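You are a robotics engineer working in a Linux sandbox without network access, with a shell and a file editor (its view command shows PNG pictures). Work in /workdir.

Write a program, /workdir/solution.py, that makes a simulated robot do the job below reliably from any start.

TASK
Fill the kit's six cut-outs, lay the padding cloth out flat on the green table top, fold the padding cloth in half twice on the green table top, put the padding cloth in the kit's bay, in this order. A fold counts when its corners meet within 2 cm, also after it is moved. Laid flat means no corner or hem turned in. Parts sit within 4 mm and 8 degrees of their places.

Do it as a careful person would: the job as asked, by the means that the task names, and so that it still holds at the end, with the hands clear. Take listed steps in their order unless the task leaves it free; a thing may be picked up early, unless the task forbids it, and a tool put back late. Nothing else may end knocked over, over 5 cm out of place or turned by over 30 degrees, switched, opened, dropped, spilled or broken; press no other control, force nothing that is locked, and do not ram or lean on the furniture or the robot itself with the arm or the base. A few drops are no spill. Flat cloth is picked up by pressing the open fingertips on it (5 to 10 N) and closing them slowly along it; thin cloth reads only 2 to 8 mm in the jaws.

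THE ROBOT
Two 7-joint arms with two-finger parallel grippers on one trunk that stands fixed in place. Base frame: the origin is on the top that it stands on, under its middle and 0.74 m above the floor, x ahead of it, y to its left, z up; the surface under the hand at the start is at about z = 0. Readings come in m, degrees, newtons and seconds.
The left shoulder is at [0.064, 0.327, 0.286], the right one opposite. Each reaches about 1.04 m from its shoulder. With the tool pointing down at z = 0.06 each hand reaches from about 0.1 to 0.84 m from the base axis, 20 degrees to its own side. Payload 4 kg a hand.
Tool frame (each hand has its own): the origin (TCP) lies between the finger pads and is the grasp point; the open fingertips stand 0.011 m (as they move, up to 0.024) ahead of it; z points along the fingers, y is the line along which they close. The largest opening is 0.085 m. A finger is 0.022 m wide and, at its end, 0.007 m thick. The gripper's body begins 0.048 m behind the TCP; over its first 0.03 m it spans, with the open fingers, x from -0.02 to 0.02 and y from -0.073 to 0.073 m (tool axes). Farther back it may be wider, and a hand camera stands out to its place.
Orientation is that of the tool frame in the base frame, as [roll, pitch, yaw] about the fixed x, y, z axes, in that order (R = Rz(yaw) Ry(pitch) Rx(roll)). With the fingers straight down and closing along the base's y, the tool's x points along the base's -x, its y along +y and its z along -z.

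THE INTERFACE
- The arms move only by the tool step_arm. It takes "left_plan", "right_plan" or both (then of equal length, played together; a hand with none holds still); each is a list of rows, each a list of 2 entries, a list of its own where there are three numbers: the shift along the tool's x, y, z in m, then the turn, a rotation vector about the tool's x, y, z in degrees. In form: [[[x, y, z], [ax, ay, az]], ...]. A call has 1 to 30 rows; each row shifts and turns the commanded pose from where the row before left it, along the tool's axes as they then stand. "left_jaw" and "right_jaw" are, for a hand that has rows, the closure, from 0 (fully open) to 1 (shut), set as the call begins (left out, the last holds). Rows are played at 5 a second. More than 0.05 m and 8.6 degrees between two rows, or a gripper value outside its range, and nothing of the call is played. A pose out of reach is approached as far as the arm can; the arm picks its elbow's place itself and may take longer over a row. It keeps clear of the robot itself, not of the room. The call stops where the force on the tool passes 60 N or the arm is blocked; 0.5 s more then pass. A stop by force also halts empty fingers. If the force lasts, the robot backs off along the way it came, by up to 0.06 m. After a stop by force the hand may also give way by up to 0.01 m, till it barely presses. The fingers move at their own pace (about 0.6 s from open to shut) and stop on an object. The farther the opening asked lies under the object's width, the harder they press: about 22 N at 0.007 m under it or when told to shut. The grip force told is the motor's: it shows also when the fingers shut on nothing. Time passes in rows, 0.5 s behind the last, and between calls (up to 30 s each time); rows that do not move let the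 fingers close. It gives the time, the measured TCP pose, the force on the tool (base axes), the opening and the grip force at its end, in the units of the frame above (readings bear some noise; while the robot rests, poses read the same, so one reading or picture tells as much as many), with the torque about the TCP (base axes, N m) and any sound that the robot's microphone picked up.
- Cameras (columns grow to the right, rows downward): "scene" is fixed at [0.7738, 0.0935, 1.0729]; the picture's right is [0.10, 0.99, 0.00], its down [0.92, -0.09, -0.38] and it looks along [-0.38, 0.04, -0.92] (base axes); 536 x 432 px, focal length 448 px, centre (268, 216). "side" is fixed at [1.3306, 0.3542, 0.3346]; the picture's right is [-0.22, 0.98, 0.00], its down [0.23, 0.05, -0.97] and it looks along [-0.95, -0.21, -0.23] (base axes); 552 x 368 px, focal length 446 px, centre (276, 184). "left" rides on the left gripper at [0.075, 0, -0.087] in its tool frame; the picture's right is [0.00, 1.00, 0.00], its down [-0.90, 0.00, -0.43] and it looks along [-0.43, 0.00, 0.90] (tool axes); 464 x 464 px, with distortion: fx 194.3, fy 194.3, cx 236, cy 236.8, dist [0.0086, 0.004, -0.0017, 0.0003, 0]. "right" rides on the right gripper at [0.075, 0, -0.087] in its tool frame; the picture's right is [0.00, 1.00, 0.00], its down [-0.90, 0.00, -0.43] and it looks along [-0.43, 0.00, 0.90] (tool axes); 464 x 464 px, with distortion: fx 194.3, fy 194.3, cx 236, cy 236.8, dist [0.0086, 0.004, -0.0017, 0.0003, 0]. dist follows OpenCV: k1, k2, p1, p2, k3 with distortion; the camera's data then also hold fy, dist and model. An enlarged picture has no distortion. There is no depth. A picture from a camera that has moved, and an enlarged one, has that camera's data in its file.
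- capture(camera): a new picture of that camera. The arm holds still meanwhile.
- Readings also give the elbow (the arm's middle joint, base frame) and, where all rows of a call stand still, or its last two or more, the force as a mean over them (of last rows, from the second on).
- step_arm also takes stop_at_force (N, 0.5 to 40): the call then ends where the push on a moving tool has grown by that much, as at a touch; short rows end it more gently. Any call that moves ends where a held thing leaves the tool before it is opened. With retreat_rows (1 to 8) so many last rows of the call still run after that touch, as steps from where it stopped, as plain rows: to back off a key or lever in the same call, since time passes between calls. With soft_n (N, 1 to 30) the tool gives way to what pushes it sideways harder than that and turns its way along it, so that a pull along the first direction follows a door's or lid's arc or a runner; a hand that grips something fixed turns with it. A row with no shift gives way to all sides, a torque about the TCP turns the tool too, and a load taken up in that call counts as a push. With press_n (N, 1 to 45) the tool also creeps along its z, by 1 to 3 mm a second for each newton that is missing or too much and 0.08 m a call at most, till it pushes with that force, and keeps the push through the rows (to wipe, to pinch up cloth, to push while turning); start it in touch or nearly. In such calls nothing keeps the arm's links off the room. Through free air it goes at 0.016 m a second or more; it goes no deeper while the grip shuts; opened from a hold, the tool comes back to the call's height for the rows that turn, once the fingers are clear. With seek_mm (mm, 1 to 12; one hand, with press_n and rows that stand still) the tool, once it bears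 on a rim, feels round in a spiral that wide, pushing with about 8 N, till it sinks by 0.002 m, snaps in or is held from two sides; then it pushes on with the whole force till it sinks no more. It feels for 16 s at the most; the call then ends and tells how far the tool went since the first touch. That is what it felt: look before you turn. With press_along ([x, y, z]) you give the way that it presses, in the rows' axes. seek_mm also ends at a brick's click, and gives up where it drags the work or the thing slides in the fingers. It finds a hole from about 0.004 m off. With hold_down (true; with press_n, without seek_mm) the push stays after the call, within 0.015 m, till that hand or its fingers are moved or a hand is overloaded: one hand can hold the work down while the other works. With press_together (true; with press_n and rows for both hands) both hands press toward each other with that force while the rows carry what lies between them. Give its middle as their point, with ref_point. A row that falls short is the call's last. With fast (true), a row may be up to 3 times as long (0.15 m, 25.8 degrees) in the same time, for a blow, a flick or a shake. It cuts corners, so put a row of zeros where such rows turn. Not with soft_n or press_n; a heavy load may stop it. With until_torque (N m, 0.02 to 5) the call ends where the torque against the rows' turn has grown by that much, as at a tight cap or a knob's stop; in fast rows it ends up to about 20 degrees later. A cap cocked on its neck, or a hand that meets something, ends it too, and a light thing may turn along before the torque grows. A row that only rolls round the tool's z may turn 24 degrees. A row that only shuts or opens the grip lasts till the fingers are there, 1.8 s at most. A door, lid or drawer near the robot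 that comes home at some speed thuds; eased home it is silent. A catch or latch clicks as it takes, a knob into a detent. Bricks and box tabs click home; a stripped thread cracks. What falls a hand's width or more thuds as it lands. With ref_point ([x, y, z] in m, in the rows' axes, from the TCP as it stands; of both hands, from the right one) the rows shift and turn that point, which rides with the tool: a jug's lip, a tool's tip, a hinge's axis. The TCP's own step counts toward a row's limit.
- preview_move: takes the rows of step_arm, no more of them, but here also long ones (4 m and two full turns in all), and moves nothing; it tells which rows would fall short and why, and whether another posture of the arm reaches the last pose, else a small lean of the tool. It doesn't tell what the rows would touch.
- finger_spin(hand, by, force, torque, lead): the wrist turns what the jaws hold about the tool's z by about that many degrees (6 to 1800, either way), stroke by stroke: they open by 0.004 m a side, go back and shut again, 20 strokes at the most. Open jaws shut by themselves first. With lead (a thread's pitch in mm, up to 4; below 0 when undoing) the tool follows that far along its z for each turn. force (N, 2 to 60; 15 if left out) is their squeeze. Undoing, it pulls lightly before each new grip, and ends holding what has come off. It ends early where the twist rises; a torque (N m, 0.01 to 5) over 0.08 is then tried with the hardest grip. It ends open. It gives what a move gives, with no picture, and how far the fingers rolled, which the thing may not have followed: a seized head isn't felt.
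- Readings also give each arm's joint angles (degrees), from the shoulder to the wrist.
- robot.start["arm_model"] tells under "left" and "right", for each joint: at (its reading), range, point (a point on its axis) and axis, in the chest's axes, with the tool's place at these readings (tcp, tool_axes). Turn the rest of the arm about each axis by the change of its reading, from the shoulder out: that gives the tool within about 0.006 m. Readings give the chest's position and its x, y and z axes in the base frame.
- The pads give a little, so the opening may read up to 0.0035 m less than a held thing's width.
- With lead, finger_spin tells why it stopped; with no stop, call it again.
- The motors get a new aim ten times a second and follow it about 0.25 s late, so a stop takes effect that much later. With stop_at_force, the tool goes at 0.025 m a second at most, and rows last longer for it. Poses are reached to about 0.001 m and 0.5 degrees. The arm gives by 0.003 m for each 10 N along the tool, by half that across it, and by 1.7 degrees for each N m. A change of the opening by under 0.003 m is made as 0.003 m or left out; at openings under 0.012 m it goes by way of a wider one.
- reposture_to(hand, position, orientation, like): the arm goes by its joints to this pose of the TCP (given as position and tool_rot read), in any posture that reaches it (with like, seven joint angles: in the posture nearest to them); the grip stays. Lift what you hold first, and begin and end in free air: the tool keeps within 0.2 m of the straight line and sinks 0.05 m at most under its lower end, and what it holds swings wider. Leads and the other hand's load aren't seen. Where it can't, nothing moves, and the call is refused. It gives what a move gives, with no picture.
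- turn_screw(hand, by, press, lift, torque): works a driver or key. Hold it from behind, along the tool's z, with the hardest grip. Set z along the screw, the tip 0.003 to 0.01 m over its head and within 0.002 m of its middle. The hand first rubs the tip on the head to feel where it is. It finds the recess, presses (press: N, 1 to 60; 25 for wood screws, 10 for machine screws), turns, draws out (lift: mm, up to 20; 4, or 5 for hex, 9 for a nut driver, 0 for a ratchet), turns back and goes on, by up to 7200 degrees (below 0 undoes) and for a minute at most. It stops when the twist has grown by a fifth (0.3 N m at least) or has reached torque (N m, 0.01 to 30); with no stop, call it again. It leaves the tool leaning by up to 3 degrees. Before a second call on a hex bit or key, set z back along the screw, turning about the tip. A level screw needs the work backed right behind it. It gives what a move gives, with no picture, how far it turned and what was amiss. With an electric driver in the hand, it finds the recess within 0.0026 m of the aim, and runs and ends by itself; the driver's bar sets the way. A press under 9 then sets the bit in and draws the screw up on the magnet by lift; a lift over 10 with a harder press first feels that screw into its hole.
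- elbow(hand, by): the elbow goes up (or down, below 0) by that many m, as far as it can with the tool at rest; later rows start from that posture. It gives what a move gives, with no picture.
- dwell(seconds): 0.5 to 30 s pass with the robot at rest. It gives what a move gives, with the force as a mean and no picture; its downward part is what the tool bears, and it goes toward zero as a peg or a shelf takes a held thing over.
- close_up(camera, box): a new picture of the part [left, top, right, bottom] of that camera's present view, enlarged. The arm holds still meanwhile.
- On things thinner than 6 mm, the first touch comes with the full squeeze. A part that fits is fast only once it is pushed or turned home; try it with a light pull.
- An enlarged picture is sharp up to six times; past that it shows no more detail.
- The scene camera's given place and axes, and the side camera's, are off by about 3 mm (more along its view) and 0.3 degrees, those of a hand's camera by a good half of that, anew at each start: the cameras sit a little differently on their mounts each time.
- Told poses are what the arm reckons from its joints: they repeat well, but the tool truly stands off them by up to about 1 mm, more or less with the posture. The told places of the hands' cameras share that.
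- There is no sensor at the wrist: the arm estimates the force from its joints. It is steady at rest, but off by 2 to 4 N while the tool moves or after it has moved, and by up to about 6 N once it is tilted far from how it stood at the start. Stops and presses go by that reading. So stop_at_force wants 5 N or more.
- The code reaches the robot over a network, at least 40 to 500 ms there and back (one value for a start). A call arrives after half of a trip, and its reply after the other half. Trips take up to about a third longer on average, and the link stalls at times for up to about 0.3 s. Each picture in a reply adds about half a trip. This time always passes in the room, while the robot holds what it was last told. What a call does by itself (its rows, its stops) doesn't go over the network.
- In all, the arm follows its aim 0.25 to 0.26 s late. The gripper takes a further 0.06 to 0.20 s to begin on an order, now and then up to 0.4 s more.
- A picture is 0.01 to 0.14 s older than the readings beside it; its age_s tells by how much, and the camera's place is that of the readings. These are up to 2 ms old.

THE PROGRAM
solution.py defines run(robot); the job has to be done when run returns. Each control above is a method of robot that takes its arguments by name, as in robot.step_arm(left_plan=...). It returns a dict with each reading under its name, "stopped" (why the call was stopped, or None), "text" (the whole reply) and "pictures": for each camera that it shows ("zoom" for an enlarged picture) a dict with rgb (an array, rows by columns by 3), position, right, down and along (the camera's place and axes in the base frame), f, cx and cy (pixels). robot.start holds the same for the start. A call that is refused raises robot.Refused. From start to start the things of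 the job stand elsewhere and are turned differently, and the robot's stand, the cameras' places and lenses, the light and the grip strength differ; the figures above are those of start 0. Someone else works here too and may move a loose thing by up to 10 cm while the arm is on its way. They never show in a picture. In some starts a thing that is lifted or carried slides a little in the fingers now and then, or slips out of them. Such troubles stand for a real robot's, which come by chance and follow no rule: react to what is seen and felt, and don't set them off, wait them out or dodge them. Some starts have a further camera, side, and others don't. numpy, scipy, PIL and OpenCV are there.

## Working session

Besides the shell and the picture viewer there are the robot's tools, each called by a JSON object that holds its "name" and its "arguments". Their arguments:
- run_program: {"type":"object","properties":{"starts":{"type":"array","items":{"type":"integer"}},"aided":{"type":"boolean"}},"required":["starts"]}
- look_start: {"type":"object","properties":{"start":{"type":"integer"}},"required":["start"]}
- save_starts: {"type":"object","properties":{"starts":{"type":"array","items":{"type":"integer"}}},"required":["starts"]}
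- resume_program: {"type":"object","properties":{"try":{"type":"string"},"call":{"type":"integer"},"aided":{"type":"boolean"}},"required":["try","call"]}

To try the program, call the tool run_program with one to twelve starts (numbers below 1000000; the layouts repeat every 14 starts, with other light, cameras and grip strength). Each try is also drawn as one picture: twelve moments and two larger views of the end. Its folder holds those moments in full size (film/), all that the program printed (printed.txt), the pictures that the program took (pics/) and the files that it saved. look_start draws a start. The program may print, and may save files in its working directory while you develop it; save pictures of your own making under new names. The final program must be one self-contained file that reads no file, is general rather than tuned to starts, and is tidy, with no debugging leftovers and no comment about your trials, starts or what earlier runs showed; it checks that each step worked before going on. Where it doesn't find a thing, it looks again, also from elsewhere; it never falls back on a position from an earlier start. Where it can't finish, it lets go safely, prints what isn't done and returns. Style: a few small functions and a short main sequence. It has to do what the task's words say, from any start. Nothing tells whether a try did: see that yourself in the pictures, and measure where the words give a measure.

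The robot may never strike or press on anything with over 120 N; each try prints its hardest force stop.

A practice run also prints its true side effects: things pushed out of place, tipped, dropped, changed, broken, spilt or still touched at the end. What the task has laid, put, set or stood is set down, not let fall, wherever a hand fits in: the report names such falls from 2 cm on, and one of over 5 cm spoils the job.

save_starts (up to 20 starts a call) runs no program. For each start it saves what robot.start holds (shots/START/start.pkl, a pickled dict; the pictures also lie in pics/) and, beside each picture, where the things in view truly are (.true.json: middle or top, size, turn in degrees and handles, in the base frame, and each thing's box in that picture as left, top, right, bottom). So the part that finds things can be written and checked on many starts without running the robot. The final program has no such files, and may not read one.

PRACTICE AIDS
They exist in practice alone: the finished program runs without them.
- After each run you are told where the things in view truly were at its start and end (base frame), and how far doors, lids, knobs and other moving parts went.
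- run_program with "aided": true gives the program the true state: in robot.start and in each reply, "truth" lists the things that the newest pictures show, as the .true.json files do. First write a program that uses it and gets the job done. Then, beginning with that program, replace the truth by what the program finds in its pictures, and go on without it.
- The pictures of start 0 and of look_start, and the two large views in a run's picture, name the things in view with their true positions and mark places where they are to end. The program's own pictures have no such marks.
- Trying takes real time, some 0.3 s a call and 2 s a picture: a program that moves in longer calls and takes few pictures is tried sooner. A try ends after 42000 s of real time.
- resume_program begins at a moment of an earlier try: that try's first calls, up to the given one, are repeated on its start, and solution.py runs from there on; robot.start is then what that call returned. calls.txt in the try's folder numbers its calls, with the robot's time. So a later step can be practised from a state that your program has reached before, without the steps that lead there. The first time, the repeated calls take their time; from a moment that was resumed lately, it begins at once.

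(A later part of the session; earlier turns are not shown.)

```bash
cd /workdir && cat src/a_core.py src/f_hands.py
```

```text
"""Fill the kit's cut-outs, spread the padding cloth, fold it twice and put it in the bay."""
import contextlib
import itertools
from collections import namedtuple

import cv2
import numpy as np
from scipy.optimize import least_squares
from scipy.spatial.transform import Rotation

SIDE = {"left": 1, "right": -1}
FULL_GAP = 0.085
OTHER = {"left": "right", "right": "left"}
STILL = [[0, 0, 0], [0, 0, 0]]

# A hand's pose: TCP place, yaw (the camera is on the side yaw + 180, the jaws close along
# yaw + 90) and tilt (the way the wrist leans, in degrees; None leans only as reach needs).
Pose = namedtuple("Pose", "xy z yaw tilt", defaults=(None, None))


class Failed(Exception):
    """A step of the job could not be done."""


# ---------------------------------------------------------------- geometry

def unit(degrees):
    return np.array([np.cos(np.radians(degrees)), np.sin(np.radians(degrees))])


def heading(vector):
    return np.degrees(np.arctan2(vector[1], vector[0]))


def length(vectors):
    return np.linalg.norm(vectors, axis=-1)


def cross(a, b):
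    return a[..., 0] * b[..., 1] - a[..., 1] * b[..., 0]


def wrap(angle, centre=0, period=360):
    return (angle - centre + period / 2) % period - period / 2 + centre


def turned(points, degrees):
    return np.asarray(points, float) @ np.array([unit(degrees), unit(degrees + 90)])


def raised(points, z):
    points = np.asarray(points, float)
    return np.concatenate([points, np.full(points.shape[:-1] + (1,), z)], -1)


def tool_rotation(yaw, tilt=(0, 0)):
    upright = Rotation.from_euler("xyz", [180, 0, 180 + yaw], degrees=True)
    return Rotation.from_rotvec([-tilt[1], tilt[0], 0], degrees=True) * upright


def shoulder(hand):
    return np.array([0.064, 0.327 * SIDE[hand]])


def reach(hand, xy):
    return length(xy - shoulder(hand))


def easy_yaw(hand, xy):
    """The yaw at which the wrist joint is in the middle of its range."""
    return heading(xy - shoulder(hand)) + 180


def fitting_yaw(hand, xy, yaw, period=360):
    return wrap(yaw, easy_yaw(hand, xy), period)


def strain(hand, xy, yaw):
    """A cost that grows as a yaw nears the end of the wrist's range."""
    turn = abs(yaw - easy_yaw(hand, xy))
    return turn / 100 + max(turn - 125, 0) / 5 + max(turn - 155, 0) * 3


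def needed_tilt(hand, xy, z, way=None):
    """The smallest lean of the tool, along a way or else to the shoulder, that lets the arm get there."""
    upper, fore, tool = 0.421, 0.315, 0.31
    way = unit(easy_yaw(hand, xy) if way is None else way)
    for lean in sorted(range(-50, 51), key=abs):
        wrist = xy + tool * np.sin(np.radians(lean)) * way
        out, up = reach(hand, wrist), z + tool * np.cos(np.radians(lean)) - 0.286
        span = np.hypot(out, up)
        if 0.262 < span < 0.715:
            opening = np.arccos((upper ** 2 + span ** 2 - fore ** 2) / (2 * upper * span))
            lift = np.degrees(np.arctan2(out, up) - opening)
            bend = np.degrees(np.arccos((span ** 2 - upper ** 2 - fore ** 2) / (2 * upper * fore)))
            if lift > 8 and 180 - lift - bend - lean * way @ unit(easy_yaw(hand, wrist)) < 110:
                return lean * way
    return np.zeros(2)


def leans(hands, poses):
    """The tilts for hands that move together: as reach needs, the left one away from the right when they are close."""
    apart = np.subtract(poses[0].xy, poses[-1].xy)
    way = heading(apart) + 90 if 0 < length(apart) < 0.3 else None
    splay = 11 * unit(heading(apart)) * (0 < length(apart) < 0.16)
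    return [needed_tilt(hand, pose.xy, pose.z, way) + side * splay * (hand == "left")
            for hand, pose, side in zip(hands, poses, (1, -1))]


# ---------------------------------------------------------------- arms

class Arms:
    """Moves the hands through poses and keeps the latest readings."""

    def __init__(self, robot):
        self.robot = robot
        self.reading = robot.start

    def call(self, control, **arguments):
        reply = getattr(self.robot, control)(**arguments)
        if "left_position" in reply:
            self.reading = reply
        dev.called(self, control, reply)  #dev
        return reply

    def gap(self, hand):
        return self.reading[hand + "_finger_gap"]

    def force(self, hand):
        return np.array(self.reading[hand + "_wrist_force"])

    def pose(self, hand):
        """The measured pose, its yaw counted as the wrist joint is wound."""
        x, y, z = self.reading[hand + "_position"]
        rotation = Rotation.from_euler("xyz", self.reading[hand + "_tool_rot"], degrees=True)
        spin = (rotation * tool_rotation(0).inv()).as_quat()
        wound = easy_yaw(hand, (x, y)) - SIDE[hand] * self.reading[hand + "_joint angles"][6]
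        yaw = wrap(np.degrees(2 * np.arctan2(spin[2], spin[3])), wound)
        lean = (rotation * tool_rotation(yaw).inv()).as_rotvec(degrees=True)
        return Pose(np.array([x, y]), z, yaw, np.array([lean[1], -lean[0]]))

    def rows(self, paths, step, turn):
        """Rows that take the hands through their lists of poses together."""
        now = {hand: np.hstack(self.pose(hand)) for hand in paths}
        plans = {hand + "_plan": [] for hand in paths}
        for poses in zip(*paths.values()):
            goals = {hand: np.hstack([xy, z, now[hand][3] if yaw is None else yaw, lean if tilt is None else tilt])
                     for hand, (xy, z, yaw, tilt), lean in zip(paths, poses, leans(paths, poses))}
            changes = np.array([goals[hand] - now[hand] for hand in paths])
            count = 1 + int(max(length(changes[:, :3]).max() / step, length(changes[:, 3:]).max() / turn))
            for hand, change in zip(paths, changes):
                rotations = [tool_rotation(state[3], state[4:])
                             for state in np.linspace(now[hand], goals[hand], count + 1)]
                plans[hand + "_plan"] += [[a.inv().apply(change[:3] / count).tolist(),
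                                           (a.inv() * b).as_rotvec(degrees=True).tolist()]
                                          for a, b in zip(rotations, rotations[1:])]
            now = goals
        return plans

    def move(self, paths, step=0.045, turn=8, settle=0, gap=None, **options):
        """Takes each hand through its list of poses; tells whether all arrived."""
        plans = {name: plan + [STILL] * settle for name, plan in self.rows(paths, step, turn).items()}
        if gap is not None:
            options.update({hand + "_jaw": 1 - gap / FULL_GAP for hand in paths})
        for first in range(0, max(map(len, plans.values())), 30):
            part = {name: plan[first:first + 30] for name, plan in plans.items()}
            if self.call("step_arm", **part, **options)["stopped"]:
                return False
        dev.short(self, paths)  #dev
        return all(length(np.hstack(self.pose(hand))[:3] - np.hstack(path[-1][:2])) < 0.014
                   for hand, path in paths.items())

    def go(self, hand, *path, **options):
        return self.move({hand: path}, **options)

    def can(self, paths):
        """Whether the hands would get through their poses."""
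        reply = self.call("preview_move", **self.rows(paths, 0.3, 60))
        dev.log("preview", reply["text"][:150])  #dev
        return not any("fall short" in key for key in reply)

    def grip(self, hands, gap, rows=3, **options):
        """Sets the jaws while the hands stand still."""
        for hand in hands:
            options.update({hand + "_plan": [STILL] * rows, hand + "_jaw": 1 - gap / FULL_GAP})
        return self.call("step_arm", **options)

    def rise(self, hands, z, **options):
        poses = {hand: self.pose(hand) for hand in hands}
        return self.move({hand: [Pose(pose.xy, max(pose.z, z))] for hand, pose in poses.items()}, **options)

    def travel(self, hand, goal, *rest, **options):
        """Goes to a pose on an arc round the shoulder, which a straight line may pass too near."""
        here = self.pose(hand)
        ends = [(easy_yaw(hand, xy), reach(hand, xy), z, here.yaw if yaw is None else yaw)
                for xy, z, yaw, _ in (here, goal)]
        arc = np.linspace(*ends, 2 + int(abs(ends[1][0] - ends[0][0]) / 25))[1:-1]
        path = [Pose(shoulder(hand) - max(out, 0.29) * unit(angle), z, yaw) for angle, out, z, yaw in arc]
        return self.go(hand, *path, goal, *rest, **options)

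    def park(self, hand, swing=20):
        """Takes a hand up and aside, and unwinds its arm if that is in an awkward posture."""
        spot, pose = shoulder(hand) + 0.52 * unit(SIDE[hand] * swing), self.pose(hand)
        outside = shoulder(hand) - max(reach(hand, pose.xy), 0.34) * unit(easy_yaw(hand, pose.xy))
        if length(pose.xy - spot) > 0.01:
            self.go(hand, Pose(pose.xy, max(pose.z, 0.13)), Pose(outside, max(pose.z, 0.3)))
            self.travel(hand, Pose(spot, 0.36, 180))
        joints = self.reading[hand + "_joint angles"]
        if joints[1] < 3 or abs(joints[2]) > 50 or length(self.pose(hand).xy - spot) > 0.02:
            dev.log("reposture", hand, joints)  #dev
            with contextlib.suppress(self.robot.Refused):
                self.call("reposture_to", hand=hand, position=[*spot.tolist(), 0.36],
                          orientation=[180, 0, 0], like=[-swing, 30, 0, 90, 0, 70, swing])


# ---------------------------------------------------------------- handling the cloth

PINCH, TOUCH_Z, LAID_Z, HOVER_Z, PRESS_GAP = 0.044, 0.027, 0.032, 0.11, 0.014

# Hanging cloth meets the table while the hands glide from the height top to the height bottom,
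# on a run so long that its lower edge trails out and is not tucked under.
Glide = namedtuple("Glide", "top bottom run")


def stance(rig, grips, turn=0, goal=None):
    """Poses for some (place, closing direction) pairs, easy on the wrists there and after a turn."""
    options = []
    for flips in itertools.product((90, -90), repeat=len(grips)):
        poses = {hand: Pose(xy, TOUCH_Z, fitting_yaw(hand, xy, closing + flip))
                 for (hand, (xy, closing)), flip in zip(grips.items(), flips)}
        cost = sum(strain(hand, xy, yaw) + strain(hand, xy if goal is None else goal, yaw + turn)
                   for hand, (xy, _, yaw, _) in poses.items())
        if len(poses) == 2:
            cameras = [xy - CAMERA[0] * unit(yaw) for xy, _, yaw, _ in poses.values()]
            cost += np.interp(length(cameras[0] - cameras[1]), (0.08, 0.11, 0.25), (500, 2, 0))
        options.append((cost, poses))
    return min(options, key=lambda option: option[0])[1]


def share_out(*grips):
    """Gives two (place, closing direction) pairs to the hands that are nearest to them."""
    return min(({"left": left, "right": right} for left, right in (grips, grips[::-1])),
               key=lambda option: sum(reach(hand, grip[0]) ** 2 for hand, grip in option.items()))


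def come_down(rig, poses, gap):
    """Brings the fingertips just over the table; tells whether all hands got there."""
    centre = np.mean([pose.xy for pose in poses.values()], 0)
    for hand, pose in poses.items():
        aside = (len(poses) - 1) * max(0.11 - length(pose.xy - centre), 0) * unit(heading(pose.xy - centre))
        rig.rise([hand], HOVER_Z)
        rig.travel(hand, Pose(pose.xy + aside, (rig.pose(hand).z + HOVER_Z) / 2, pose.yaw), gap=gap)
    return (rig.move({hand: [pose._replace(z=HOVER_Z), pose._replace(z=pose.z + 0.035)] for hand, pose in poses.items()})
            and rig.move({hand: [pose] for hand, pose in poses.items()}, step=0.015))


def holding(rig, hands):
    return all(0.001 < rig.gap(hand) < 0.016 for hand in hands)


def gather(rig, hands, width, steps, force, pinned=0):
    """Presses the open fingertips on the cloth and closes them slowly along it; the one that lies the way pinned stays put."""
    rig.grip(hands, width, rows=5, press_n=force)
    dev.log("  pressed", [(h, rig.pose(h).z, rig.force(h)[2], rig.pose(h).tilt) for h in hands])  #dev
    starts = {hand: rig.pose(hand).xy for hand in hands}
    for gap in np.linspace(width, 0.005, steps + 1)[1:]:
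        rig.move({hand: [rig.pose(hand)._replace(xy=xy + (width - gap) / 2 * pinned)] for hand, xy in starts.items()},
                 settle=1, gap=gap, press_n=force)
    rig.move({hand: [rig.pose(hand)._replace(z=rig.pose(hand).z + 0.0022)] for hand in hands})
    rig.grip(hands, 0, rows=2)
    dev.log("  pinched", [(h, rig.gap(h), rig.reading[h + "_grasp_force"], rig.pose(h).z, rig.pose(h).xy, rig.pose(h).yaw) for h in hands])  #dev


def pinch(rig, poses, width=PINCH, steps=3, pinned=0):
    """Takes hold of lying cloth, trying again with a hand that gets none; tells whether all hands have it."""
    if not come_down(rig, poses, width):
        return False
    empty = list(poses)
    for force in (8, 10):
        gather(rig, empty, width, steps, force, pinned)
        empty = [hand for hand in poses if not holding(rig, [hand])]
        if not empty:
            dev.cl("pinched")  #dev
            return True
        rig.rise(empty, TOUCH_Z + 0.012)
        rig.move({hand: [poses[hand]] for hand in empty}, step=0.003, gap=width)
    return False


def apart(rig, span, z):
    """The moves that bring the two hands to a span and a height."""
    line, centre = (rig.pose("left").xy + sign * rig.pose("right").xy for sign in (-1, 1))
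    return {hand: [Pose((centre + side * span * unit(heading(line))) / 2, z)] for hand, side in SIDE.items()}


def hand_span(rig):
    return length(rig.pose("left").xy - rig.pose("right").xy)


def let_go(rig, work):
    """Lowers whatever cloth the hands hold to the table, opens them and takes them clear of it and each other."""
    hands = [hand for hand in SIDE if holding(rig, [hand])]
    if hands and min(rig.pose(hand).z for hand in hands) > 0.06:
        if hand_span(rig) > 0.4 and len(hands) == 1:
            rig.park(OTHER[hands[0]])
        together = SIDE if hand_span(rig) < 0.4 else hands
        carry(rig, together, [(work.xy, rig.pose(hands[0]).z, 0), (work.xy, 0.05, 0)], step=0.02)
    shut = [hand for hand in SIDE if rig.gap(hand) < 0.017 and rig.pose(hand).z < 0.25]
    if shut:
        rig.grip(shut, 0.03)
    rig.rise(SIDE, HOVER_Z, step=0.02)
    if hand_span(rig) < 0.22:
        rig.move(apart(rig, 0.24, HOVER_Z + 0.02))


def carry(rig, hands, stops, **options):
    """Moves hands as one through some (place, height, turn) stops; tells whether they got there with the cloth."""
    held = {hand: rig.pose(hand) for hand in hands}
    centre = np.mean([pose.xy for pose in held.values()], 0)
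    paths = {hand: [Pose(xy + turned(pose.xy - centre, turn), z, pose.yaw + turn) for xy, z, turn in stops]
             for hand, pose in held.items()}
    rig.move(paths, **options)
    return holding(rig, hands) and all(length(rig.pose(hand).xy - paths[hand][-1].xy) < 0.04 for hand in hands)


def hang(rig, goal, high, turn):
    """Lifts the cloth with both hands till it hangs, and turns it on its way to a place."""
    centre, z = (rig.pose("left").xy + rig.pose("right").xy) / 2, rig.pose("left").z
    early = min(0.3, 0.25 * high / length(goal - centre))
    stops = [(centre + (goal - centre) * early * share, max(high * share, z), 0) for share in (0.5, 1)]
    stops += [(centre + (goal - centre) * (early + (1 - early) * share), high, turn * share) for share in (0.25, 0.5, 0.75, 1)]
    done = carry(rig, SIDE, stops, step=0.01 + high / 18, settle=4)
    dev.log("  gaps", [rig.gap(h) for h in SIDE]); dev.cl("hang"); dev.peek(rig, "side", high)  #dev
    return done


def lay(rig, turn, end, glide):
    """Hangs the held cloth, turns it, and draws it down flat up to a place."""
    way = unit(end.yaw)
    low = end.xy - 0.95 * (glide.bottom - LAID_Z) * way
    draw = [(low - glide.run * way, glide.top, 0), (low, glide.bottom, 0), (end.xy - 0.01 * way, LAID_Z + 0.012, 0), (end.xy, LAID_Z, 0)]
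    done = hang(rig, draw[0][0], glide.top + 0.02, turn) and carry(rig, SIDE, draw, step=0.03, settle=1)
    dev.cl("laid")  #dev
    return done
```

```bash
cd /workdir && cat src/e_shape.py src/i_main.py; cat dev/x26.py; cat dev/bv.sh dev/final.sh dev/sm.sh
```

```text
# ---------------------------------------------------------------- seeing the cloth

CLOTH, SPACING = 0.314, 0.002
Corner = namedtuple("Corner", "tip behind ahead angle index")
Work = namedtuple("Work", "xy yaw edge tray")


def trace(picture, centre, half):
    """The largest patch of cloth in a picture, as evenly spaced points counter-clockwise round it."""
    plan = Plan(picture, centre, half, 0.001 if half < 0.35 else 0.002, 0.002)
    cloth = cv2.morphologyEx(plan.mask("yellow").astype(np.uint8), cv2.MORPH_OPEN, plan.disc(0.002))
    for blob in plan.blobs(cloth, 0.006)[:5]:
        border = plan.grown(blob, 0.012) & ~blob
        if blob.sum() * plan.cell ** 2 < 0.003 or (plan.mask("green") | plan.mask("blue"))[border].mean() < 0.25:
            continue
        column, row = max(cv2.findContours(blob.astype(np.uint8), 0, 1)[0], key=len)[::-1, 0].T
        ring = plan.xy[row, column]
        ring = np.mean([np.roll(ring, shift, 0) for shift in (-1, 0, 1)], 0)
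        run = np.r_[0, np.cumsum(length(np.diff(ring, axis=0)))]
        return np.array([np.interp(np.arange(0, run[-1], SPACING), run, each) for each in ring.T]).T
    return None


def area(outline):
    return cross(outline, np.roll(outline, -1, 0)).sum() / 2


def middle(outline):
    return np.array(cv2.minEnclosingCircle(outline.astype(np.float32) * 1000)[0]) / 1000


def fit_line(points):
    """A point on the line through some points, and its direction from the first to the last."""
    dx, dy, x, y = cv2.fitLine(np.float32(points) * 1000, cv2.DIST_HUBER, 0, 0.01, 0.001).ravel()
    way = np.array([dx, dy], float)
    return np.array([x, y], float) / 1000, way * np.sign(way @ (points[-1] - points[0]))


def meet(first, second):
    return first[0] + first[1] * cross(second[0] - first[0], second[1]) / cross(first[1], second[1])


def corners(outline):
    """The outline's pointed places, each with the directions of the edges that leave it."""
    behind, ahead = np.roll(outline, 12, 0) - outline, np.roll(outline, -12, 0) - outline
    angles = (heading(behind.T) - heading(ahead.T)) % 360
    found = []
    for index in np.flatnonzero(angles < 135):
        if angles[index] == np.roll(angles, 8 - index)[:17].min():
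            lines = [fit_line(outline[(index + way * np.arange(4, 21)) % len(outline)]) for way in (-1, 1)]
            angle = (heading(lines[0][1]) - heading(lines[1][1])) % 360
            if 20 < angle < 140:
                tip = meet(*lines) if length(meet(*lines) - outline[index]) < 0.008 else outline[index]
                found.append(Corner(tip, lines[0][1], lines[1][1], angle, index))
    return found


def inward(corner):
    return unit(heading(corner.behind + corner.ahead))


def frame(outline):
    """The four corners, counter-clockwise, where the outline's four main sides would meet."""
    points = cv2.boxPoints(cv2.minAreaRect(np.float32(outline) * 1000)).astype(float) / 1000
    for _ in range(2):
        marks = np.sort([length(outline - point).argmin() for point in points])
        sides = np.split(np.roll(outline, -marks[0], 0), marks[1:] - marks[0])
        if min(map(len, sides)) < 10:
            break
        lines = [fit_line(side) for side in sides]
        points = np.array([meet(lines[i - 1], lines[i]) for i in range(4)])
    return points


def tips(outline):
    """The outline's outermost points towards the corners of its frame."""
    square = frame(outline)
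    return outline[np.argmax(outline @ (square - square.mean(0)).T, 0)]


def sides(points):
    return length(np.roll(points, -1, 0) - points)


def facing_first(points, way):
    """The four corners rolled round so that the first two are those of the side that faces a way."""
    leading = max(range(4), key=lambda i: unit(heading(points[(i + 1) % 4] - points[i]) - 90) @ unit(way))
    return np.roll(points, -leading, 0)


def view_cloth(rig, hand, near, radius=0.27, turn=0):
    """The cloth's outline as a hand's camera sees it from above a place."""
    yaw = easy_yaw(hand, near) + turn
    picture = rig.look(hand, raised(near, 0), yaw, radius, above=1.45 * radius, aside=0.1 * radius)
    outline = trace(picture, near, radius + 0.02)
    dev.keep("cloth", c=near, half=radius + 0.02, outline=outline, green=rig.green.get(hand), hand=hand, bias=rig.bias[hand])  #dev
    return outline


def survey(rig, near, radius=0.27):
    """Clears the view and gives the cloth's outline, looking for it elsewhere if need be."""
    rig.park("right")
    rig.park("left")
    rig.grip(SIDE, 0)
    elsewhere = (trace(picture, (0.35, 0.1), 0.6) for picture in views(rig))
    for _ in range(8):
        over = shoulder("left") - np.clip(reach("left", near), 0.25, 0.62) * unit(easy_yaw("left", near))
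        over[0] = max(over[0], 0.2)
        outline = view_cloth(rig, "left", over, radius)
        if outline is None:
            outline = next((each for each in elsewhere if each is not None), None)
            if outline is None:
                break
        elif length(outline - over).max() < radius - 0.02 or radius > 0.25 and length(middle(outline) - near) < 0.015:
            return outline
        near, radius = middle(outline), 0.27
    raise Failed("the cloth was not found")


def work_place(rig, tray):
    """Where the open cloth has most room, the way along which it is laid there, and the table's edge nearby."""
    way = wrap(tray.yaw, 10, 90)
    wanted, free = 0.355 * unit(way / 3.5), False
    for turn in (-45, 45):
        picture = rig.look("left", raised(wanted, 0), easy_yaw("left", wanted) + turn, 0.6, above=0.38)
        plan = Plan(picture, wanted, 0.4, 0.004)
        free |= plan.mask("green") | plan.mask("yellow")
    taken = ~plan.blobs(free, 0.03)[0]
    square = plan.within(wanted + turned(box(-CLOTH, CLOTH, -CLOTH, CLOTH) / 2, way))
    room = cv2.distanceTransform(1 - cv2.dilate(np.uint8(taken), np.uint8(square)), cv2.DIST_L2, 5) * plan.cell
    merit = np.minimum(room, 0.045) - 0.4 * length(plan.xy - wanted)
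    dev.save("room.png", np.dstack([taken * 255, room * 3000, square * 100])[::-1])  #dev
    xy = plan.xy.reshape(-1, 2)[merit.argmax()]
    out, along = np.moveaxis(turned(plan.xy - xy, 90 - tray.yaw), -1, 0)
    rim = np.median([out[~taken & (abs(along - lane) < 0.004)].max() for lane in np.linspace(-0.15, 0.1, 7)])
    return Work(xy, way, Place(xy + turned((rim, -0.045), tray.yaw - 90), tray.yaw + 90), tray)


# ---------------------------------------------------------------- the job

def fill_kit(rig):
    tray = find_tray(rig)
    calibrate(rig, tray)
    for kind, index in itertools.product(KINDS, range(len(ROWS))):
        dev.log("FILL", kind.name, index)  #dev
        tray = fill(rig, tray, kind, index)


def stow_cloth(rig):
    """Spreads, folds and packs the cloth, starting over where a step does not come out neatly."""
    work = work_place(rig, find_tray(rig))
    dev.YAW[0] = work.yaw; dev.log("CLOTH calls", dev.N[0], work)  #dev
    for _ in range(8):
        points = spread(rig, work)
        for step in first_fold, second_fold, pack:
            points = step(rig, work, points)
            if points is None:
                break
        else:
            return
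    raise Failed("the cloth did not end up neatly folded in the bay")


def withdraw(rig):
    """Sets down whatever a hand still holds, and takes both hands clear."""
    for hand in SIDE:
        if rig.gap(hand) > 0.001 and rig.reading[hand + "_grasp_force"] > 10:
            rig.go(hand, Pose(rig.pose(hand).xy, TOUCH_Z), step=0.005, stop_at_force=6)
            rig.grip([hand], min(rig.gap(hand) + 0.02, FULL_GAP))
    rig.park("right")
    rig.park("left")


def run(robot):
    rig = Rig(robot)
    dev.RESUMED[0] = robot.start["time"] > 1  #dev
    steps = [(fill_kit, "filling the cut-outs"), (stow_cloth, "spreading, folding and packing the cloth")]
    steps = steps[dev.RESUMED[0]:]  #dev
    try:
        withdraw(rig)
        while steps:
            steps[0][0](rig)
            steps.pop(0)
    except (Failed, robot.Refused) as error:
        dev.log("FAILED", error)  #dev
        print(f"Stopped because {error}. Not done: {'; '.join(name for _, name in steps)}.")
    with contextlib.suppress(robot.Refused):
        withdraw(rig)
    dev.log("END real", dev.time.time() - dev.T0)  #dev

def state(rig,tag):
    o=survey(rig,WORK.xy); F=frame(o); T=tips(o); C=dev.cloth(); idx=[length(F-c[:2]).argmin() for c in C]
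    dev.cl(tag); dev.log('   e',[round(1000*length(F[i]-c[:2])) for i,c in zip(idx,C)],'m',[round(1000*length(F[i]-T[i])) for i in idx],'z',[round(1000*c[2]) for c in C])
    return F[idx]
def iron(rig,tip,centre,secs,z=0.0285,start=0.07,end=0.012):
    out=unit(heading(tip-centre)); hand=min(SIDE,key=lambda h:abs(reach(h,tip)-0.45)); rig.park(OTHER[hand])
    pose=stance(rig,{hand:(tip-start*out,heading(out))})[hand]._replace(z=z)
    come_down(rig,{hand:pose},PRESS_GAP)
    rig.go(hand,pose._replace(xy=tip-end*out),step=0.008); dev.cl('brushed'); dev.peek(rig,'side',0.0,raised(tip-0.02*out,0.01))
    rig.grip([hand],PRESS_GAP,rows=4,press_n=4); dev.cl('pressed')
    if secs: rig.call('dwell',seconds=secs)
    rig.rise([hand],0.07,step=0.012); dev.cl('up'); dev.peek(rig,'side',0.0,raised(tip-0.02*out,0.01))
tray=Place(np.array([0.594,0.311]),45); edge=Place(np.array([0.4843,-0.1228]),135); WORK=Work(np.array([0.3461,0.079]),45,edge,tray)
def run(robot):
    rig=Rig(robot); dev.RESUMED[0]=True; dev.YAW[0]=45
    F=state(rig,'start')
    for k,secs in SEQ:
        dev.log('IRON',k,secs); iron(rig,F[k],F.mean(0),secs); F=state(rig,'after')
#!/bin/bash
# bv.sh MAIN "assignments"
cd /workdir; (cat $1; echo "$2") > dev/_v.py; dev/build.sh dev/_v.py
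#!/bin/bash
# final.sh : the self-contained program without dev hooks
cd /workdir; cat src/[a-y]_*.py | grep -v '#dev$' > solution.py; python3 -m py_compile solution.py; grep -n 'dev\b' solution.py; wc -l solution.py
#!/bin/bash
# sm.sh RUN [pattern] : compact summary of the cloth stage
for d in $(ls -d /workdir/runs/$1_* | sort -t t -k3 -n); do echo "== $(basename $d) $(tail -1 $d/calls.txt) $(tail -1 $d/printed.txt | cut -c1-150)"; grep -E "${2:-FAILED|CLOTH|SURVEY|RESULT|short|stopped|FLAT|real}" $d/log.txt | sed -E 's/(\([-0-9]+ [-0-9]+ [-0-9]+\) ){4}//' | cut -c1-${3:-130}; done
```

```bash
cd /workdir && cat src/h_fold.py src/b_eyes.py; cat dev/build.sh; ls dev | head -100; cat dev/x0.py
```

```text
# ---------------------------------------------------------------- folding and packing

FOLD_PINCH, LEAD = 0.048, CLOTH / 4 - 0.006


def pinch_single(rig, poses):
    return pinch(rig, poses, FOLD_PINCH, 6)


def pinch_doubled(rig, poses):
    """Takes doubled cloth by its fold and lifts that a little, so that the other hand gathers both layers."""
    if not come_down(rig, poses, FOLD_PINCH):
        return False
    rig.grip(["right"], FOLD_PINCH, rows=5, press_n=8, hold_down=True)
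    gather(rig, ["left"], FOLD_PINCH, 5, 8)
    crease = rig.pose("left")
    slack = 0.005 * unit(heading(poses["right"].xy - crease.xy))
    rig.go("left", crease._replace(xy=crease.xy + slack, z=crease.z + 0.035), step=0.012, settle=2)
    gather(rig, ["right"], FOLD_PINCH, 6, 8)
    rig.move({"left": [Pose(crease.xy, 0.06)], "right": [Pose(rig.pose("right").xy, 0.06)]}, step=0.012)
    dev.cl("pinched")  #dev
    return holding(rig, SIDE)


def slip_off(rig, hands, way):
    """Lets a laid fold out of the jaws without pushing its top layer back."""
    poses = {hand: rig.pose(hand) for hand in hands}
    rig.move({hand: [Pose(pose.xy + 0.006 * unit(way), pose.z)] for hand, pose in poses.items()}, gap=0.018, settle=3)
    rig.move({hand: [Pose(pose.xy + 0.016 * unit(way), pose.z + 0.04)] for hand, pose in poses.items()}, step=0.01)
    dev.cl("released")  #dev


def track(start, end):
    """Where the folded edge goes, and how far it has turned, as the cloth's middle follows a smooth curve."""
    pull, t = length(end.xy - start.xy) / 3, np.linspace(0, 1, 13)[:, None]
    knots = start.xy, start.xy + pull * unit(start.yaw), end.xy - pull * unit(end.yaw), end.xy
    points = sum(ways * t ** i * (1 - t) ** (3 - i) * knot for i, (ways, knot) in enumerate(zip((1, 3, 3, 1), knots)))
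    yaws = [*heading(np.gradient(points, axis=0).T)[1:-1], end.yaw]
    return [(xy + LEAD * unit(yaw), wrap(yaw - start.yaw)) for xy, yaw in zip(points[1:], yaws)]


def fold(rig, work, points, take_hold, inset, end):
    """Lifts the cloth by its middle line, so that the halves hang together, and draws it up over the table's edge."""
    a, b, c, d = points
    centre, edge = points.mean(0), work.edge
    line = wrap(heading(b + c - a - d), edge.yaw - 45, 180)
    offset = (length(b + c - a - d) / 4 - inset) * unit(line)
    turn, beyond = edge.yaw - 90 - line, edge.xy - 0.03 * unit(edge.yaw)
    poses = stance(rig, {hand: (centre + side * offset, line + 90) for hand, side in SIDE.items()}, turn, edge.xy)
    dev.log("fold at", centre, line, turn, dev.foldcheck(centre, line), [p.yaw for p in poses.values()], "calls", dev.N[0])  #dev
    stops = [(beyond, 0.05, 0)] + [(xy, 0.05, by) for xy, by in track(edge, end)]
    stops[-1] = stops[-1][0], LAID_Z, stops[-1][2]
    if take_hold(rig, poses) and hang(rig, beyond, 0.2, turn) and carry(rig, SIDE, stops, step=0.015, settle=1):
        dev.cl("laid"); dev.peek(rig, "side", 0.12)  #dev
        slip_off(rig, SIDE, end.yaw)
    let_go(rig, work)


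def folded(outline, way, width):
    """The corners of cloth that lies neatly folded with a crease of some width facing a way, or None."""
    points = facing_first(frame(outline), way)
    excess = sides(points) - np.tile((width, CLOTH / 2), 2)
    astray = max(abs(cv2.pointPolygonTest(np.float32(points) * 1000, point * 1000, True)) for point in outline) / 1000
    dev.result("fold1" if width == CLOTH else "fold2"); dev.cl("folded"); dev.log("CHECK excess", np.round(excess * 1000), "astray", round(astray * 1000), "missing", [round(1000 * length(outline - q).min()) for q in points], "calls", dev.N[0])  #dev
    return points if -0.016 < excess.min() and excess.max() < 0.02 and astray < 0.014 else None


def first_fold(rig, work, points):
    end = Place(work.xy, (work.edge.yaw + 20) // 90 * 90)
    fold(rig, work, facing_first(points, work.edge.yaw), pinch_single, 0.021, end)
    return folded(survey(rig, end.xy, 0.22), end.yaw, CLOTH)


def second_fold(rig, work, points):
    end = Place(work.edge.xy + 0.15 * unit(work.edge.yaw), work.edge.yaw)
    fold(rig, work, np.roll(points, -1, 0), pinch_doubled, 0.0125, end)
    return folded(survey(rig, end.xy, 0.17), end.yaw, CLOTH / 2)


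def pack(rig, work, points):
    """Takes the folded cloth by its last fold and draws it along the table and over the bay's wall."""
    tray, (a, b, _, _) = find_tray(rig), points
    facing, way = heading(b - a) - 90, unit(tray.yaw)
    xy, wall = (a + b) / 2 - 0.003 * unit(facing), tray.xy + turned((-0.115, BAY.mean(0)[1]), tray.yaw)
    turn = wrap(tray.yaw - facing)
    course = track(Place(xy - LEAD * unit(facing), facing), Place(wall + 0.03 * way, tray.yaw)) + [(wall + 0.179 * way, turn)]
    heights = (-0.09, -0.025, 0.03, 0.11, 0.179), (0.048, 0.09, 0.09, 0.065, BAY_FLOOR + LAID_Z + 0.003)
    stops = [(place, np.interp((place - wall) @ way, *heights), by) for place, by in course]
    poses = stance(rig, {"left": (xy, facing)}, turn, wall)
    if pinch(rig, poses, 0.038, 5, pinned=-unit(facing)) and carry(rig, ["left"], stops, step=0.015, settle=1):
        dev.cl("in"); dev.peek(rig, "side", 0.15)  #dev
        slip_off(rig, ["left"], tray.yaw)
    let_go(rig, work)
    outline = survey(rig, wall + 0.115 * way, 0.17)
    inside = turned(outline - tray.xy, -tray.yaw) - BAY.mean(0)
    dev.log("BAY margins", np.round((inside.min(0) - BAY.min(0) + BAY.mean(0)) * 1000), np.round((BAY.max(0) - BAY.mean(0) - inside.max(0)) * 1000))  #dev
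    return folded(outline, tray.yaw, CLOTH / 2) if (abs(inside) < np.ptp(BAY, axis=0) / 2 + 0.004).all() else None


# ---------------------------------------------------------------- pictures

CAMERA = (0.075, 0, -0.087)


class Picture:
    """A camera picture with its place in the room; colours are relative to the table's green."""

    def __init__(self, data, green=1.0):
        self.rgb = (np.asarray(data["rgb"], np.float32) + 2) / np.float32(green)
        self.position = np.array(data["position"])
        self.axes = np.array([data["right"], data["down"], data["along"]]).T
        self.focal = np.array([data["f"], data.get("fy") or data["f"]])
        self.centre = np.array([data["cx"], data["cy"]])
        self.dist = data.get("dist")

    def pixels(self, points):
        seen = (np.asarray(points, float) - self.position) @ self.axes
        flat = seen[..., :2] / np.maximum(seen[..., 2:], 1e-3)
        if self.dist is not None:
            k1, k2, p1, p2, k3 = self.dist
            x, y = np.clip(flat[..., 0], -3, 3), np.clip(flat[..., 1], -3, 3)
            r = x * x + y * y
            scale = 1 + r * (k1 + r * (k2 + r * k3))
            flat = np.stack([x * scale + 2 * p1 * x * y + p2 * (r + 2 * x * x),
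                             y * scale + 2 * p2 * x * y + p1 * (r + 2 * y * y)], -1)
        return self.centre + self.focal * flat

    def colours(self, points, blur=0.8):
        """The log colours at a grid of points; NaN where the picture does not show them."""
        uv = np.clip(self.pixels(points), -9, 9999).astype(np.float32)
        image = np.log(cv2.GaussianBlur(self.rgb, (0, 0), blur))
        return cv2.remap(image, uv[..., 0], uv[..., 1], cv2.INTER_LINEAR, borderValue=[np.nan] * 3)


class Plan:
    """A picture redrawn as seen from above, on a level plane; rows run along y, columns along x."""

    def __init__(self, picture, centre, half, cell, z=0.0):
        self.cell, self.z = cell, z
        steps = np.arange(-round(half / cell), round(half / cell) + 1) * cell
        self.xy = np.asarray(centre) + np.dstack(np.meshgrid(steps, steps))
        red, green, blue = np.moveaxis(picture.colours(raised(self.xy, z)), -1, 0)
        self.seen = np.isfinite(green)
        self.light, self.red, self.blue = green, red - green, blue - green

    def mask(self, colour):
        red, blue = self.red, self.blue
        return {"green": (abs(red) < 0.16) & (abs(blue) < 0.2),
                "orange": (red > 0.78) & (blue < -0.3),
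                "red": (red > 0.7) & (blue > -0.3),
                "pink": (red > 0.42) & (blue > -0.15),
                "yellow": (red > 0.25) & (red < 0.78) & (blue < -0.22),
                "grey": (red > 0.1) & (red < 0.5) & (abs(blue - 0.15) < 0.2) & (self.light > -0.5),
                "blue": (blue > 0.35) & (red < 0.25)}[colour]

    def disc(self, radius):
        size = 2 * round(radius / self.cell) + 1
        return cv2.getStructuringElement(cv2.MORPH_ELLIPSE, (size, size))

    def grown(self, mask, by):
        return cv2.dilate(mask.astype(np.uint8), self.disc(by)) > 0

    def blobs(self, mask, bridge):
        """The mask's connected patches, largest first, with gaps up to bridge closed."""
        closed = cv2.morphologyEx(mask.astype(np.uint8), cv2.MORPH_CLOSE, self.disc(bridge / 2))
        _, labels, stats, _ = cv2.connectedComponentsWithStats(closed)
        return [labels == 1 + i for i in np.argsort(-stats[1:, 4])[:40]]

    def matches(self, feature, shapes, yaws, margin=0.002):
        """Yields the score, place and yaw of each match of some (polygon, value) pairs, best first."""
        radius = max(length(shape).max() for shape, _ in shapes)
        size = int(np.ceil((radius + margin) / self.cell))
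        feature = np.nan_to_num(feature.astype(np.float32))
        feature += np.float32(0.01) * (np.indices(feature.shape).sum(0) % 2)
        best, best_yaw = -1, 0
        for yaw in yaws:
            drawing = np.zeros((2 * size + 1,) * 2, np.float32)
            for shape, value in shapes:
                corners = np.round((turned(shape, yaw) / self.cell + size) * 16).astype(np.int32)
                cv2.fillPoly(drawing, [corners], value, shift=4)
            scores = cv2.matchTemplate(feature, cv2.GaussianBlur(drawing, (0, 0), 1), cv2.TM_CCOEFF_NORMED)
            best, best_yaw = np.maximum(best, scores), np.where(scores > best, yaw, best_yaw)
        places = self.xy[size:-size, size:-size]
        while True:
            cell = np.unravel_index(best.argmax(), best.shape)
            yield best[cell], places[cell], best_yaw[cell]
            best[length(places - places[cell]) < 1.5 * radius] = -1

    def within(self, polygon):
        corners = np.round((polygon - self.xy[0, 0]) / self.cell).astype(np.int32)
        return cv2.fillPoly(np.zeros(self.seen.shape, np.uint8), [corners], 1) > 0


class Rig(Arms):
    """The arms together with the cameras on their hands."""

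    def __init__(self, robot):
        super().__init__(robot)
        self.green = {}
        self.bias = {hand: np.zeros(2) for hand in SIDE}

    def picture(self, hand, point=None, radius=None):
        """A hand camera's whole view, or an enlargement of what lies round a point."""
        pose = self.pose(hand)
        rotation = tool_rotation(pose.yaw, pose.tilt)
        if point is None:
            data = self.call("capture", camera=hand)["pictures"][hand]
        else:
            x, y, z = (rotation.inv().apply(point + raised(circle(radius), 0) - raised(pose.xy, pose.z)) - CAMERA).T
            rim = (236, 236.8) + 194.3 * (np.array([y, -0.903 * x - 0.43 * z]) / np.maximum(0.903 * z - 0.43 * x, 0.03)).T
            frame = np.r_[np.clip(rim.min(0), 0, 424), np.clip(rim.max(0), 40, 464)]
            data = self.call("close_up", camera=hand, box=frame.tolist())["pictures"]["zoom"]
        picture = Picture(data, self.green.get(hand, 1.0))
        picture.position -= raised(turned(self.bias[hand], pose.yaw), 0)
        return picture

    def look(self, hand, point, yaw, radius, above=0.072, aside=0.0, step=0.045):
        """Brings a hand's camera over a point and takes an enlarged picture of it."""
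        there = Pose(point[:2] + (0.055 - aside) * unit(yaw), point[2] + above, yaw)
        if length(np.hstack(self.pose(hand))[:4] - np.hstack(there[:3])) > 0.002:
            self.travel(hand, there, step=step, settle=1)
        self.balance(hand)
        return self.picture(hand, point, radius)

    def balance(self, hand):
        """Learns how a camera sees the table's green; tells whether that is known."""
        if hand not in self.green:
            rgb = cv2.GaussianBlur(self.picture(hand).rgb, (0, 0), 1.5).reshape(-1, 3)
            green = (rgb[:, 0] < 0.9 * rgb[:, 1]) & (rgb[:, 2] < rgb[:, 1]) & (rgb[:, 1] > 25)
            if green.mean() > 0.03:
                self.green[hand] = np.median(rgb[green], 0)
        return hand in self.green


def edge_samples(polygon, spacing=0.002):
    """Points along a counter-clockwise polygon's sides, and the outward normals there."""
    points, normals = [], []
    for start, end in zip(polygon, np.roll(polygon, -1, 0)):
        count = max(round(length(end - start) / spacing) - 1, 1)
        points += list(np.linspace(start, end, count + 2)[1:-1])
        normals += [unit(heading(end - start) - 90)] * count
    return np.array(points), np.array(normals)


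def fit_edges(picture, edges, xy, yaw, top, foot, faint):
    """Shifts and turns an upright shape onto its outline; also tells the share of it that fits."""
    for span in (0.004, 0.0022, 0.0022):
        arms, normals = turned(edges[0], yaw), turned(edges[1], yaw)
        facing = np.sum((picture.position[:2] - xy - arms) * normals, 1) > 0
        offsets = np.arange(span, -span, -0.0001)
        grid = np.concatenate([(xy + arms)[:, None] + offsets[:, None] * normals[:, None],
                               np.where(facing, foot, top)[:, None, None] + 0 * offsets[:, None]], 2)
        colours = np.nan_to_num(picture.colours(grid, blur=1.3))
        change = length(colours[:, 6:] - colours[:, :-6])
        peaks = (change[:, 1:-1] >= change[:, :-2]) & (change[:, 1:-1] > change[:, 2:])
        peaks &= change[:, 1:-1] > np.maximum(faint * change.max(1, keepdims=True), 0.09)
        found, out = peaks.any(1), offsets[4 + peaks.argmax(1)]
        moves = np.c_[normals, cross(arms, normals) / 0.03, np.ones(len(out))]
        model = np.vstack([moves[found], np.diag([0.01, 0.01, 0.3, 1])])
        wanted = np.r_[out[found], 0, 0, 0, 0] * 1000
        shift = least_squares(lambda p: model @ p - wanted, np.zeros(4),
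                              loss="cauchy", f_scale=span * 120).x / 1000
        xy, yaw = xy + shift[:2], yaw + np.degrees(shift[2] / 0.03)
    return xy, yaw, np.mean(found & (abs(moves @ shift - out) < 0.0007))
#!/bin/bash
# build.sh MAIN : library parts + a main file, with dev hooks
cd /workdir; { echo "import sys; sys.path.insert(0,'/workdir/dev'); import dev"; cat src/[a-y]_*.py; } > dev/S.py
cat dev/S.py $1 > solution.py; python3 -m py_compile solution.py
S.py
__pycache__
_v.py
aided_parts.py
build.sh
bv.sh
cl.py
counter
dev.py
final.sh
flip.py
last.sh
lib.py
m1.png
m2.png
mont.py
old_e_cloth.py
sm.sh
src_080
t1.py
t10.py
t11.py
t12.py
t13.py
t14.py
t15.py
t16.py
t17.py
t18.py
t2.py
t3.py
t4.py
t5.py
t6.py
t7.py
t8.py
t9.py
vw.py
x0.py
x1.py
x10.py
x11.py
x12.py
x13.py
x14.py
x15.py
x16.py
x17.py
x18.py
x19.py
x2.py
x20.py
x21.py
x22.py
x23.py
x24.py
x25.py
x26.py
x27.py
x3.py
x4.py
x5.py
x6.py
x7.py
x8.py
x9.py
xm.py
zm.sh
```

```bash
cd /workdir && cat src/d_fill.py
```

```text
# ---------------------------------------------------------------- filling the cut-outs

CARRY_STEP = 0.018


def opening(kind):
    return kind.width + 0.02


def holds(rig, hand, kind):
    return abs(rig.gap(hand) - kind.width) < 0.0035


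def choose_grasp(rig, hand, picture, kind, part, base, slot):
    """The grasp with most room for fingers and wrist, and the hand's pose for it."""
    plan = Plan(picture, part.xy, 0.06, 0.001, base + 0.012)
    own = plan.grown(plan.within(part.xy + turned(kind.drawing[0][0], part.yaw)), 0.008)
    clutter = plan.seen & ~own & ~plan.mask("green" if base < HOLE_FLOOR else "grey")
    cloth = cv2.morphologyEx(plan.mask("yellow").astype(np.uint8), cv2.MORPH_OPEN, plan.disc(0.002)) > 0
    span = opening(kind) / 2 + 0.009
    options = []
    for yaw, grasp in itertools.product(range(0, 180, 15) if kind is COIL else [part.yaw], kind.grasps):
        xy = part.xy + turned(grasp.xy, yaw)
        pose = Pose(xy, base + kind.grip_z, fitting_yaw(hand, xy, yaw + grasp.yaw))
        swept = plan.within(xy + turned(box(-0.014, 0.014, -span, span), pose.yaw))
        cost = clutter[swept].sum() / 20 + cloth[swept].sum() / 2 + strain(hand, xy, pose.yaw)
        cost += abs(pose.yaw - rig.pose(hand).yaw) / 150
        cost += strain(hand, slot.xy, fitting_yaw(hand, slot.xy, slot.yaw + grasp.yaw)) if hand == "left" else 0
        options.append((cost, grasp, pose))
    options.sort(key=lambda option: option[0])
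    near_body = min(reach(each, part.xy) for each in SIDE) < 0.24 or length(part.xy) < 0.22
    for _, grasp, pose in options[:8]:
        if not near_body or rig.can({hand: [pose._replace(z=CARRY_Z), pose]}):
            return grasp, pose
    raise Failed(f"a {kind.name} lies where the hand cannot get at it")


def study(rig, hand, kind, xy, base, slot):
    """Looks at an upright part until the hand has measured it from the yaw at which it will take it."""
    radius, easy = 0.08, easy_yaw(hand, xy)
    yaw = np.clip(fitting_yaw(hand, xy, rig.pose(hand).yaw), easy - 60, easy + 60)
    for _ in range(5):
        picture = rig.look(hand, raised(xy, base + kind.top), yaw, radius)
        part = measure_part(picture, kind, xy, radius, base)
        dev.log("  study", hand, kind.name, xy, yaw, part, measure_part.dbg); dev.keep("part", name=kind.name, c=xy)  #dev
        if part is None:
            return None
        grasp, pose = choose_grasp(rig, hand, picture, kind, part, base, slot)
        if radius < 0.08 and length(part.xy - xy) < 0.005 and (abs(pose.yaw - yaw) < 16 or hand == "right"):
            break
        xy, yaw, radius = part.xy, pose.yaw if hand == "left" else yaw, 0.058
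    return part, grasp, pose


def take(rig, hand, kind, part, pose, base):
    """Takes a part up; gives how far along the fingers' width it sits off the TCP, or None."""
    rig.go(hand, pose._replace(z=rig.pose(hand).z), pose._replace(z=base + kind.top + 0.038), gap=opening(kind))
    again = measure_part(rig.picture(hand, raised(part.xy, base + kind.top), 0.06), kind, part.xy, 0.06, base)
    dev.log("  again", None if again is None else (again.xy - part.xy) * 1000, measure_part.dbg); dev.keep("again", name=kind.name, c=part.xy)  #dev
    if again and length(again.xy - part.xy) > 0.008:
        return None
    if rig.go(hand, pose, step=0.005, stop_at_force=8):
        along = (pose.xy - rig.pose(hand).xy) @ unit(pose.yaw)
        rig.grip([hand], 0)
        dev.log("  grip", rig.gap(hand), along * 1000, dev.inhand(rig, hand))  #dev
        if holds(rig, hand, kind) and rig.rise([hand], CARRY_Z + base):
            return along
    rig.grip([hand], opening(kind))
    rig.rise([hand], CARRY_Z + base)
    return None


def set_down(rig, hand, kind, xy):
    """Stands the held part on a bare place of the table."""
    yaw = np.clip(rig.pose(hand).yaw, easy_yaw(hand, xy) - 120, easy_yaw(hand, xy) + 120)
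    rig.travel(hand, Pose(xy, rig.pose(hand).z, yaw), Pose(xy, kind.grip_z + 0.02), step=CARRY_STEP)
    if holds(rig, hand, kind):
        rig.go(hand, Pose(xy, kind.grip_z - 0.002), step=0.004, stop_at_force=6)
    rig.grip([hand], opening(kind))
    rig.rise([hand], CARRY_Z)


def tip_over(rig, hand, xy, base, spare):
    """Turns a toppled guard a quarter round onto a bare place; tells whether there was such a guard."""
    picture = rig.look(hand, raised(xy, base), easy_yaw(hand, xy), 0.1, above=0.115, aside=0.03)
    dev.keep("lying", c=xy, base=base, green=rig.green.get(hand))  #dev
    found = lying_guard(picture, xy, base)
    if not found:
        return False
    (xy, yaw), tent = found
    yaw, width = fitting_yaw(hand, xy, yaw + 90 * tent, 180), 0.035 if tent else GUARD.width
    pose = Pose(xy - (0.002 if tent else 0.009) * unit(yaw), base + 0.034, yaw, -20 * unit(yaw))
    if not rig.can({hand: [pose._replace(z=base + CARRY_Z), pose]}):
        pose = pose._replace(tilt=None)
    rig.go(hand, pose._replace(z=base + CARRY_Z), pose._replace(z=pose.z + 0.035), gap=width + 0.02)
    rig.go(hand, pose, step=0.005, stop_at_force=8)
    rig.grip([hand], 0)
    dev.log("  tip grip", rig.gap(hand), rig.pose(hand), dev.nearest(xy))  #dev
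    if abs(rig.gap(hand) - width) < 0.0035:
        yaw = easy_yaw(hand, spare) + 90 * SIDE[hand]
        low = Pose(spare, 0.05, yaw, 65 * unit(yaw))
        rig.go(hand, pose._replace(z=base + CARRY_Z), step=CARRY_STEP)
        rig.travel(hand, Pose(spare, CARRY_Z, yaw), low._replace(z=0.08), low, step=CARRY_STEP)
        if rig.gap(hand) > 0.002:
            rig.go(hand, low._replace(z=0.02), step=0.003, stop_at_force=7)
        dev.log("  tip down", rig.gap(hand), rig.pose(hand), dev.nearest(spare)); dev.peek(rig, "side", 0.1, raised(spare, 0.03))  #dev
    rig.grip([hand], width + 0.02)
    pose = rig.pose(hand)
    rig.go(hand, pose._replace(xy=pose.xy + pose.tilt / 1500, z=pose.z + 0.015), pose._replace(z=0.13), Pose(pose.xy, 0.15))
    dev.log("  tipped", dev.nearest(spare))  #dev
    return True


def calibrate(rig, tray):
    """Sees one cut-out from two opposite yaws: half the difference is the left camera's own error."""
    slot = slot_place(tray, COIL, ROWS[0])
    yaws = easy_yaw("left", slot.xy) + np.array([-90, 90])
    holes = [measure_hole(rig.look("left", raised(slot.xy, FOAM_TOP), yaw, 0.058), COIL, slot, 0.058)
             for yaw in yaws]
    if all(holes):
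        rig.bias["left"] += turned(holes[0].xy - holes[1].xy, -yaws[0]) / 2
    dev.log("bias", rig.bias["left"] * 1000)  #dev


def fetch(rig, tray, kind, slot, filled, stray):
    """Tries to get a loose part into the left hand; gives a bare place and, if the hand has the part, its grasp and offset."""
    for xy, picture in loose_parts(rig, kind, tray, stray):
        if any(length(xy - place.xy) < 0.025 for place in filled):
            continue
        spare, base = free_spot(picture, xy), HOLE_FLOOR if length(xy - slot.xy) < 0.025 else ground(tray, xy)
        hand = "left" if reach("left", xy) > 0.275 else "right"
        if hand == "right":
            rig.park("left", np.clip(easy_yaw("left", xy) - 125, 20, 55))
            rig.go("right", Pose(spare, 0.3, 200), gap=0.0)
            rig.balance("right")
        found = study(rig, hand, kind, xy, base, slot)
        if not found:
            found = kind is GUARD and tip_over(rig, hand, xy, base, spare)
        elif any(length(found[0].xy - place.xy) < 0.01 for place in filled):
            found = None
        else:
            part, grasp, pose = found
            along = take(rig, hand, kind, part, pose, base)
            if along is not None and hand == "left" and base < HOLE_FLOOR:
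                return spare, (grasp, along)
            if along is not None:
                set_down(rig, hand, kind, spare)
        if hand == "right":
            rig.park(hand)
        if found:
            return spare, None
    raise Failed(f"no loose {kind.name} was found")


def insert(rig, kind, grasp, along, slot):
    """Touches the held part down at and round a cut-out until it sinks below the rim; gives the cut-out's place if it did."""
    yaw = fitting_yaw("left", slot.xy, slot.yaw + grasp.yaw)
    hole = measure_hole(rig.look("left", raised(slot.xy, FOAM_TOP), yaw, 0.058, step=CARRY_STEP), kind, slot, 0.058)
    dev.log("  hole", None if hole is None else ((hole.xy - slot.xy) * 1000, hole.yaw), measure_hole.dbg, rig.gap("left")); dev.keep("hole", name=kind.name, c=slot.xy)  #dev
    if not hole or not holds(rig, "left", kind):
        return None
    yaw = fitting_yaw("left", hole.xy, hole.yaw + grasp.yaw)
    seat = Pose(hole.xy + turned(grasp.xy, hole.yaw) - along * unit(yaw), HOLE_FLOOR + kind.grip_z, yaw)
    clear, rim, sunk = seat.z + 0.018, seat.z + FOAM_TOP - HOLE_FLOOR, False
    rig.go("left", seat._replace(z=CARRY_Z), seat._replace(z=clear), step=CARRY_STEP)
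    rings = [*0.0013 * unit(np.arange(0, 360, 60)).T, *0.0025 * unit(np.arange(20, 380, 45)).T]
    for offset in [(0, 0), (0, 0.004), (0, 0), *rings, (0, 0)]:
        if sunk or not holds(rig, "left", kind):
            break
        spot = seat._replace(xy=seat.xy + turned(offset, yaw))
        rig.go("left", rig.pose("left")._replace(z=clear), spot._replace(z=clear))
        dev.log("  above", turned(rig.pose("left").xy - seat.xy, -yaw) * 1000, rig.pose("left").yaw - yaw, dev.inhand(rig, "left"))  #dev
        rig.go("left", spot._replace(z=seat.z - 0.003), step=0.0013, stop_at_force=6)
        sunk, rim = rig.pose("left").z < rim - 0.0055 and holds(rig, "left", kind), max(rim, rig.pose("left").z)
        dev.log("  TAP", np.array(offset) * 1000, (rig.pose("left").z - seat.z) * 1000)  #dev
    if sunk:
        rig.grip(["left"], kind.width + 0.012)
    rig.rise(["left"], CARRY_Z + 0.01)
    return hole if sunk else None


def seated(rig, kind, hole):
    """Whether a part is seen upright in a cut-out."""
    picture = rig.look("left", raised(hole.xy, HOLE_FLOOR + kind.top), rig.pose("left").yaw, 0.055)
    part = measure_part(picture, kind, hole.xy, 0.055, HOLE_FLOOR)
    dev.log("  seated", part and (turned(part.xy - hole.xy, -hole.yaw) * 1000, wrap(part.yaw - hole.yaw)), measure_part.dbg, dev.nearest(hole.xy)); dev.keep("seated", name=kind.name, c=hole.xy)  #dev
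    return part and length(part.xy - hole.xy) < 0.0038


def fill(rig, tray, kind, index):
    """Puts a loose part into the first or the second cut-out for its kind; gives the tray's place."""
    stray = None
    for _ in range(12):
        *filled, slot = [slot_place(tray, kind, row) for row in ROWS[:index + 1]]
        (spare, held), stray = fetch(rig, tray, kind, slot, filled, stray), None
        if not held:
            continue
        hole = holds(rig, "left", kind) and insert(rig, kind, *held, slot)
        if holds(rig, "left", kind):
            set_down(rig, "left", kind, spare)
        else:
            stray = rig.pose("left").xy
            if hole and seated(rig, kind, hole):
                return tray
        tray = find_tray(rig)
    raise Failed(f"a {kind.name} could not be seated")
```

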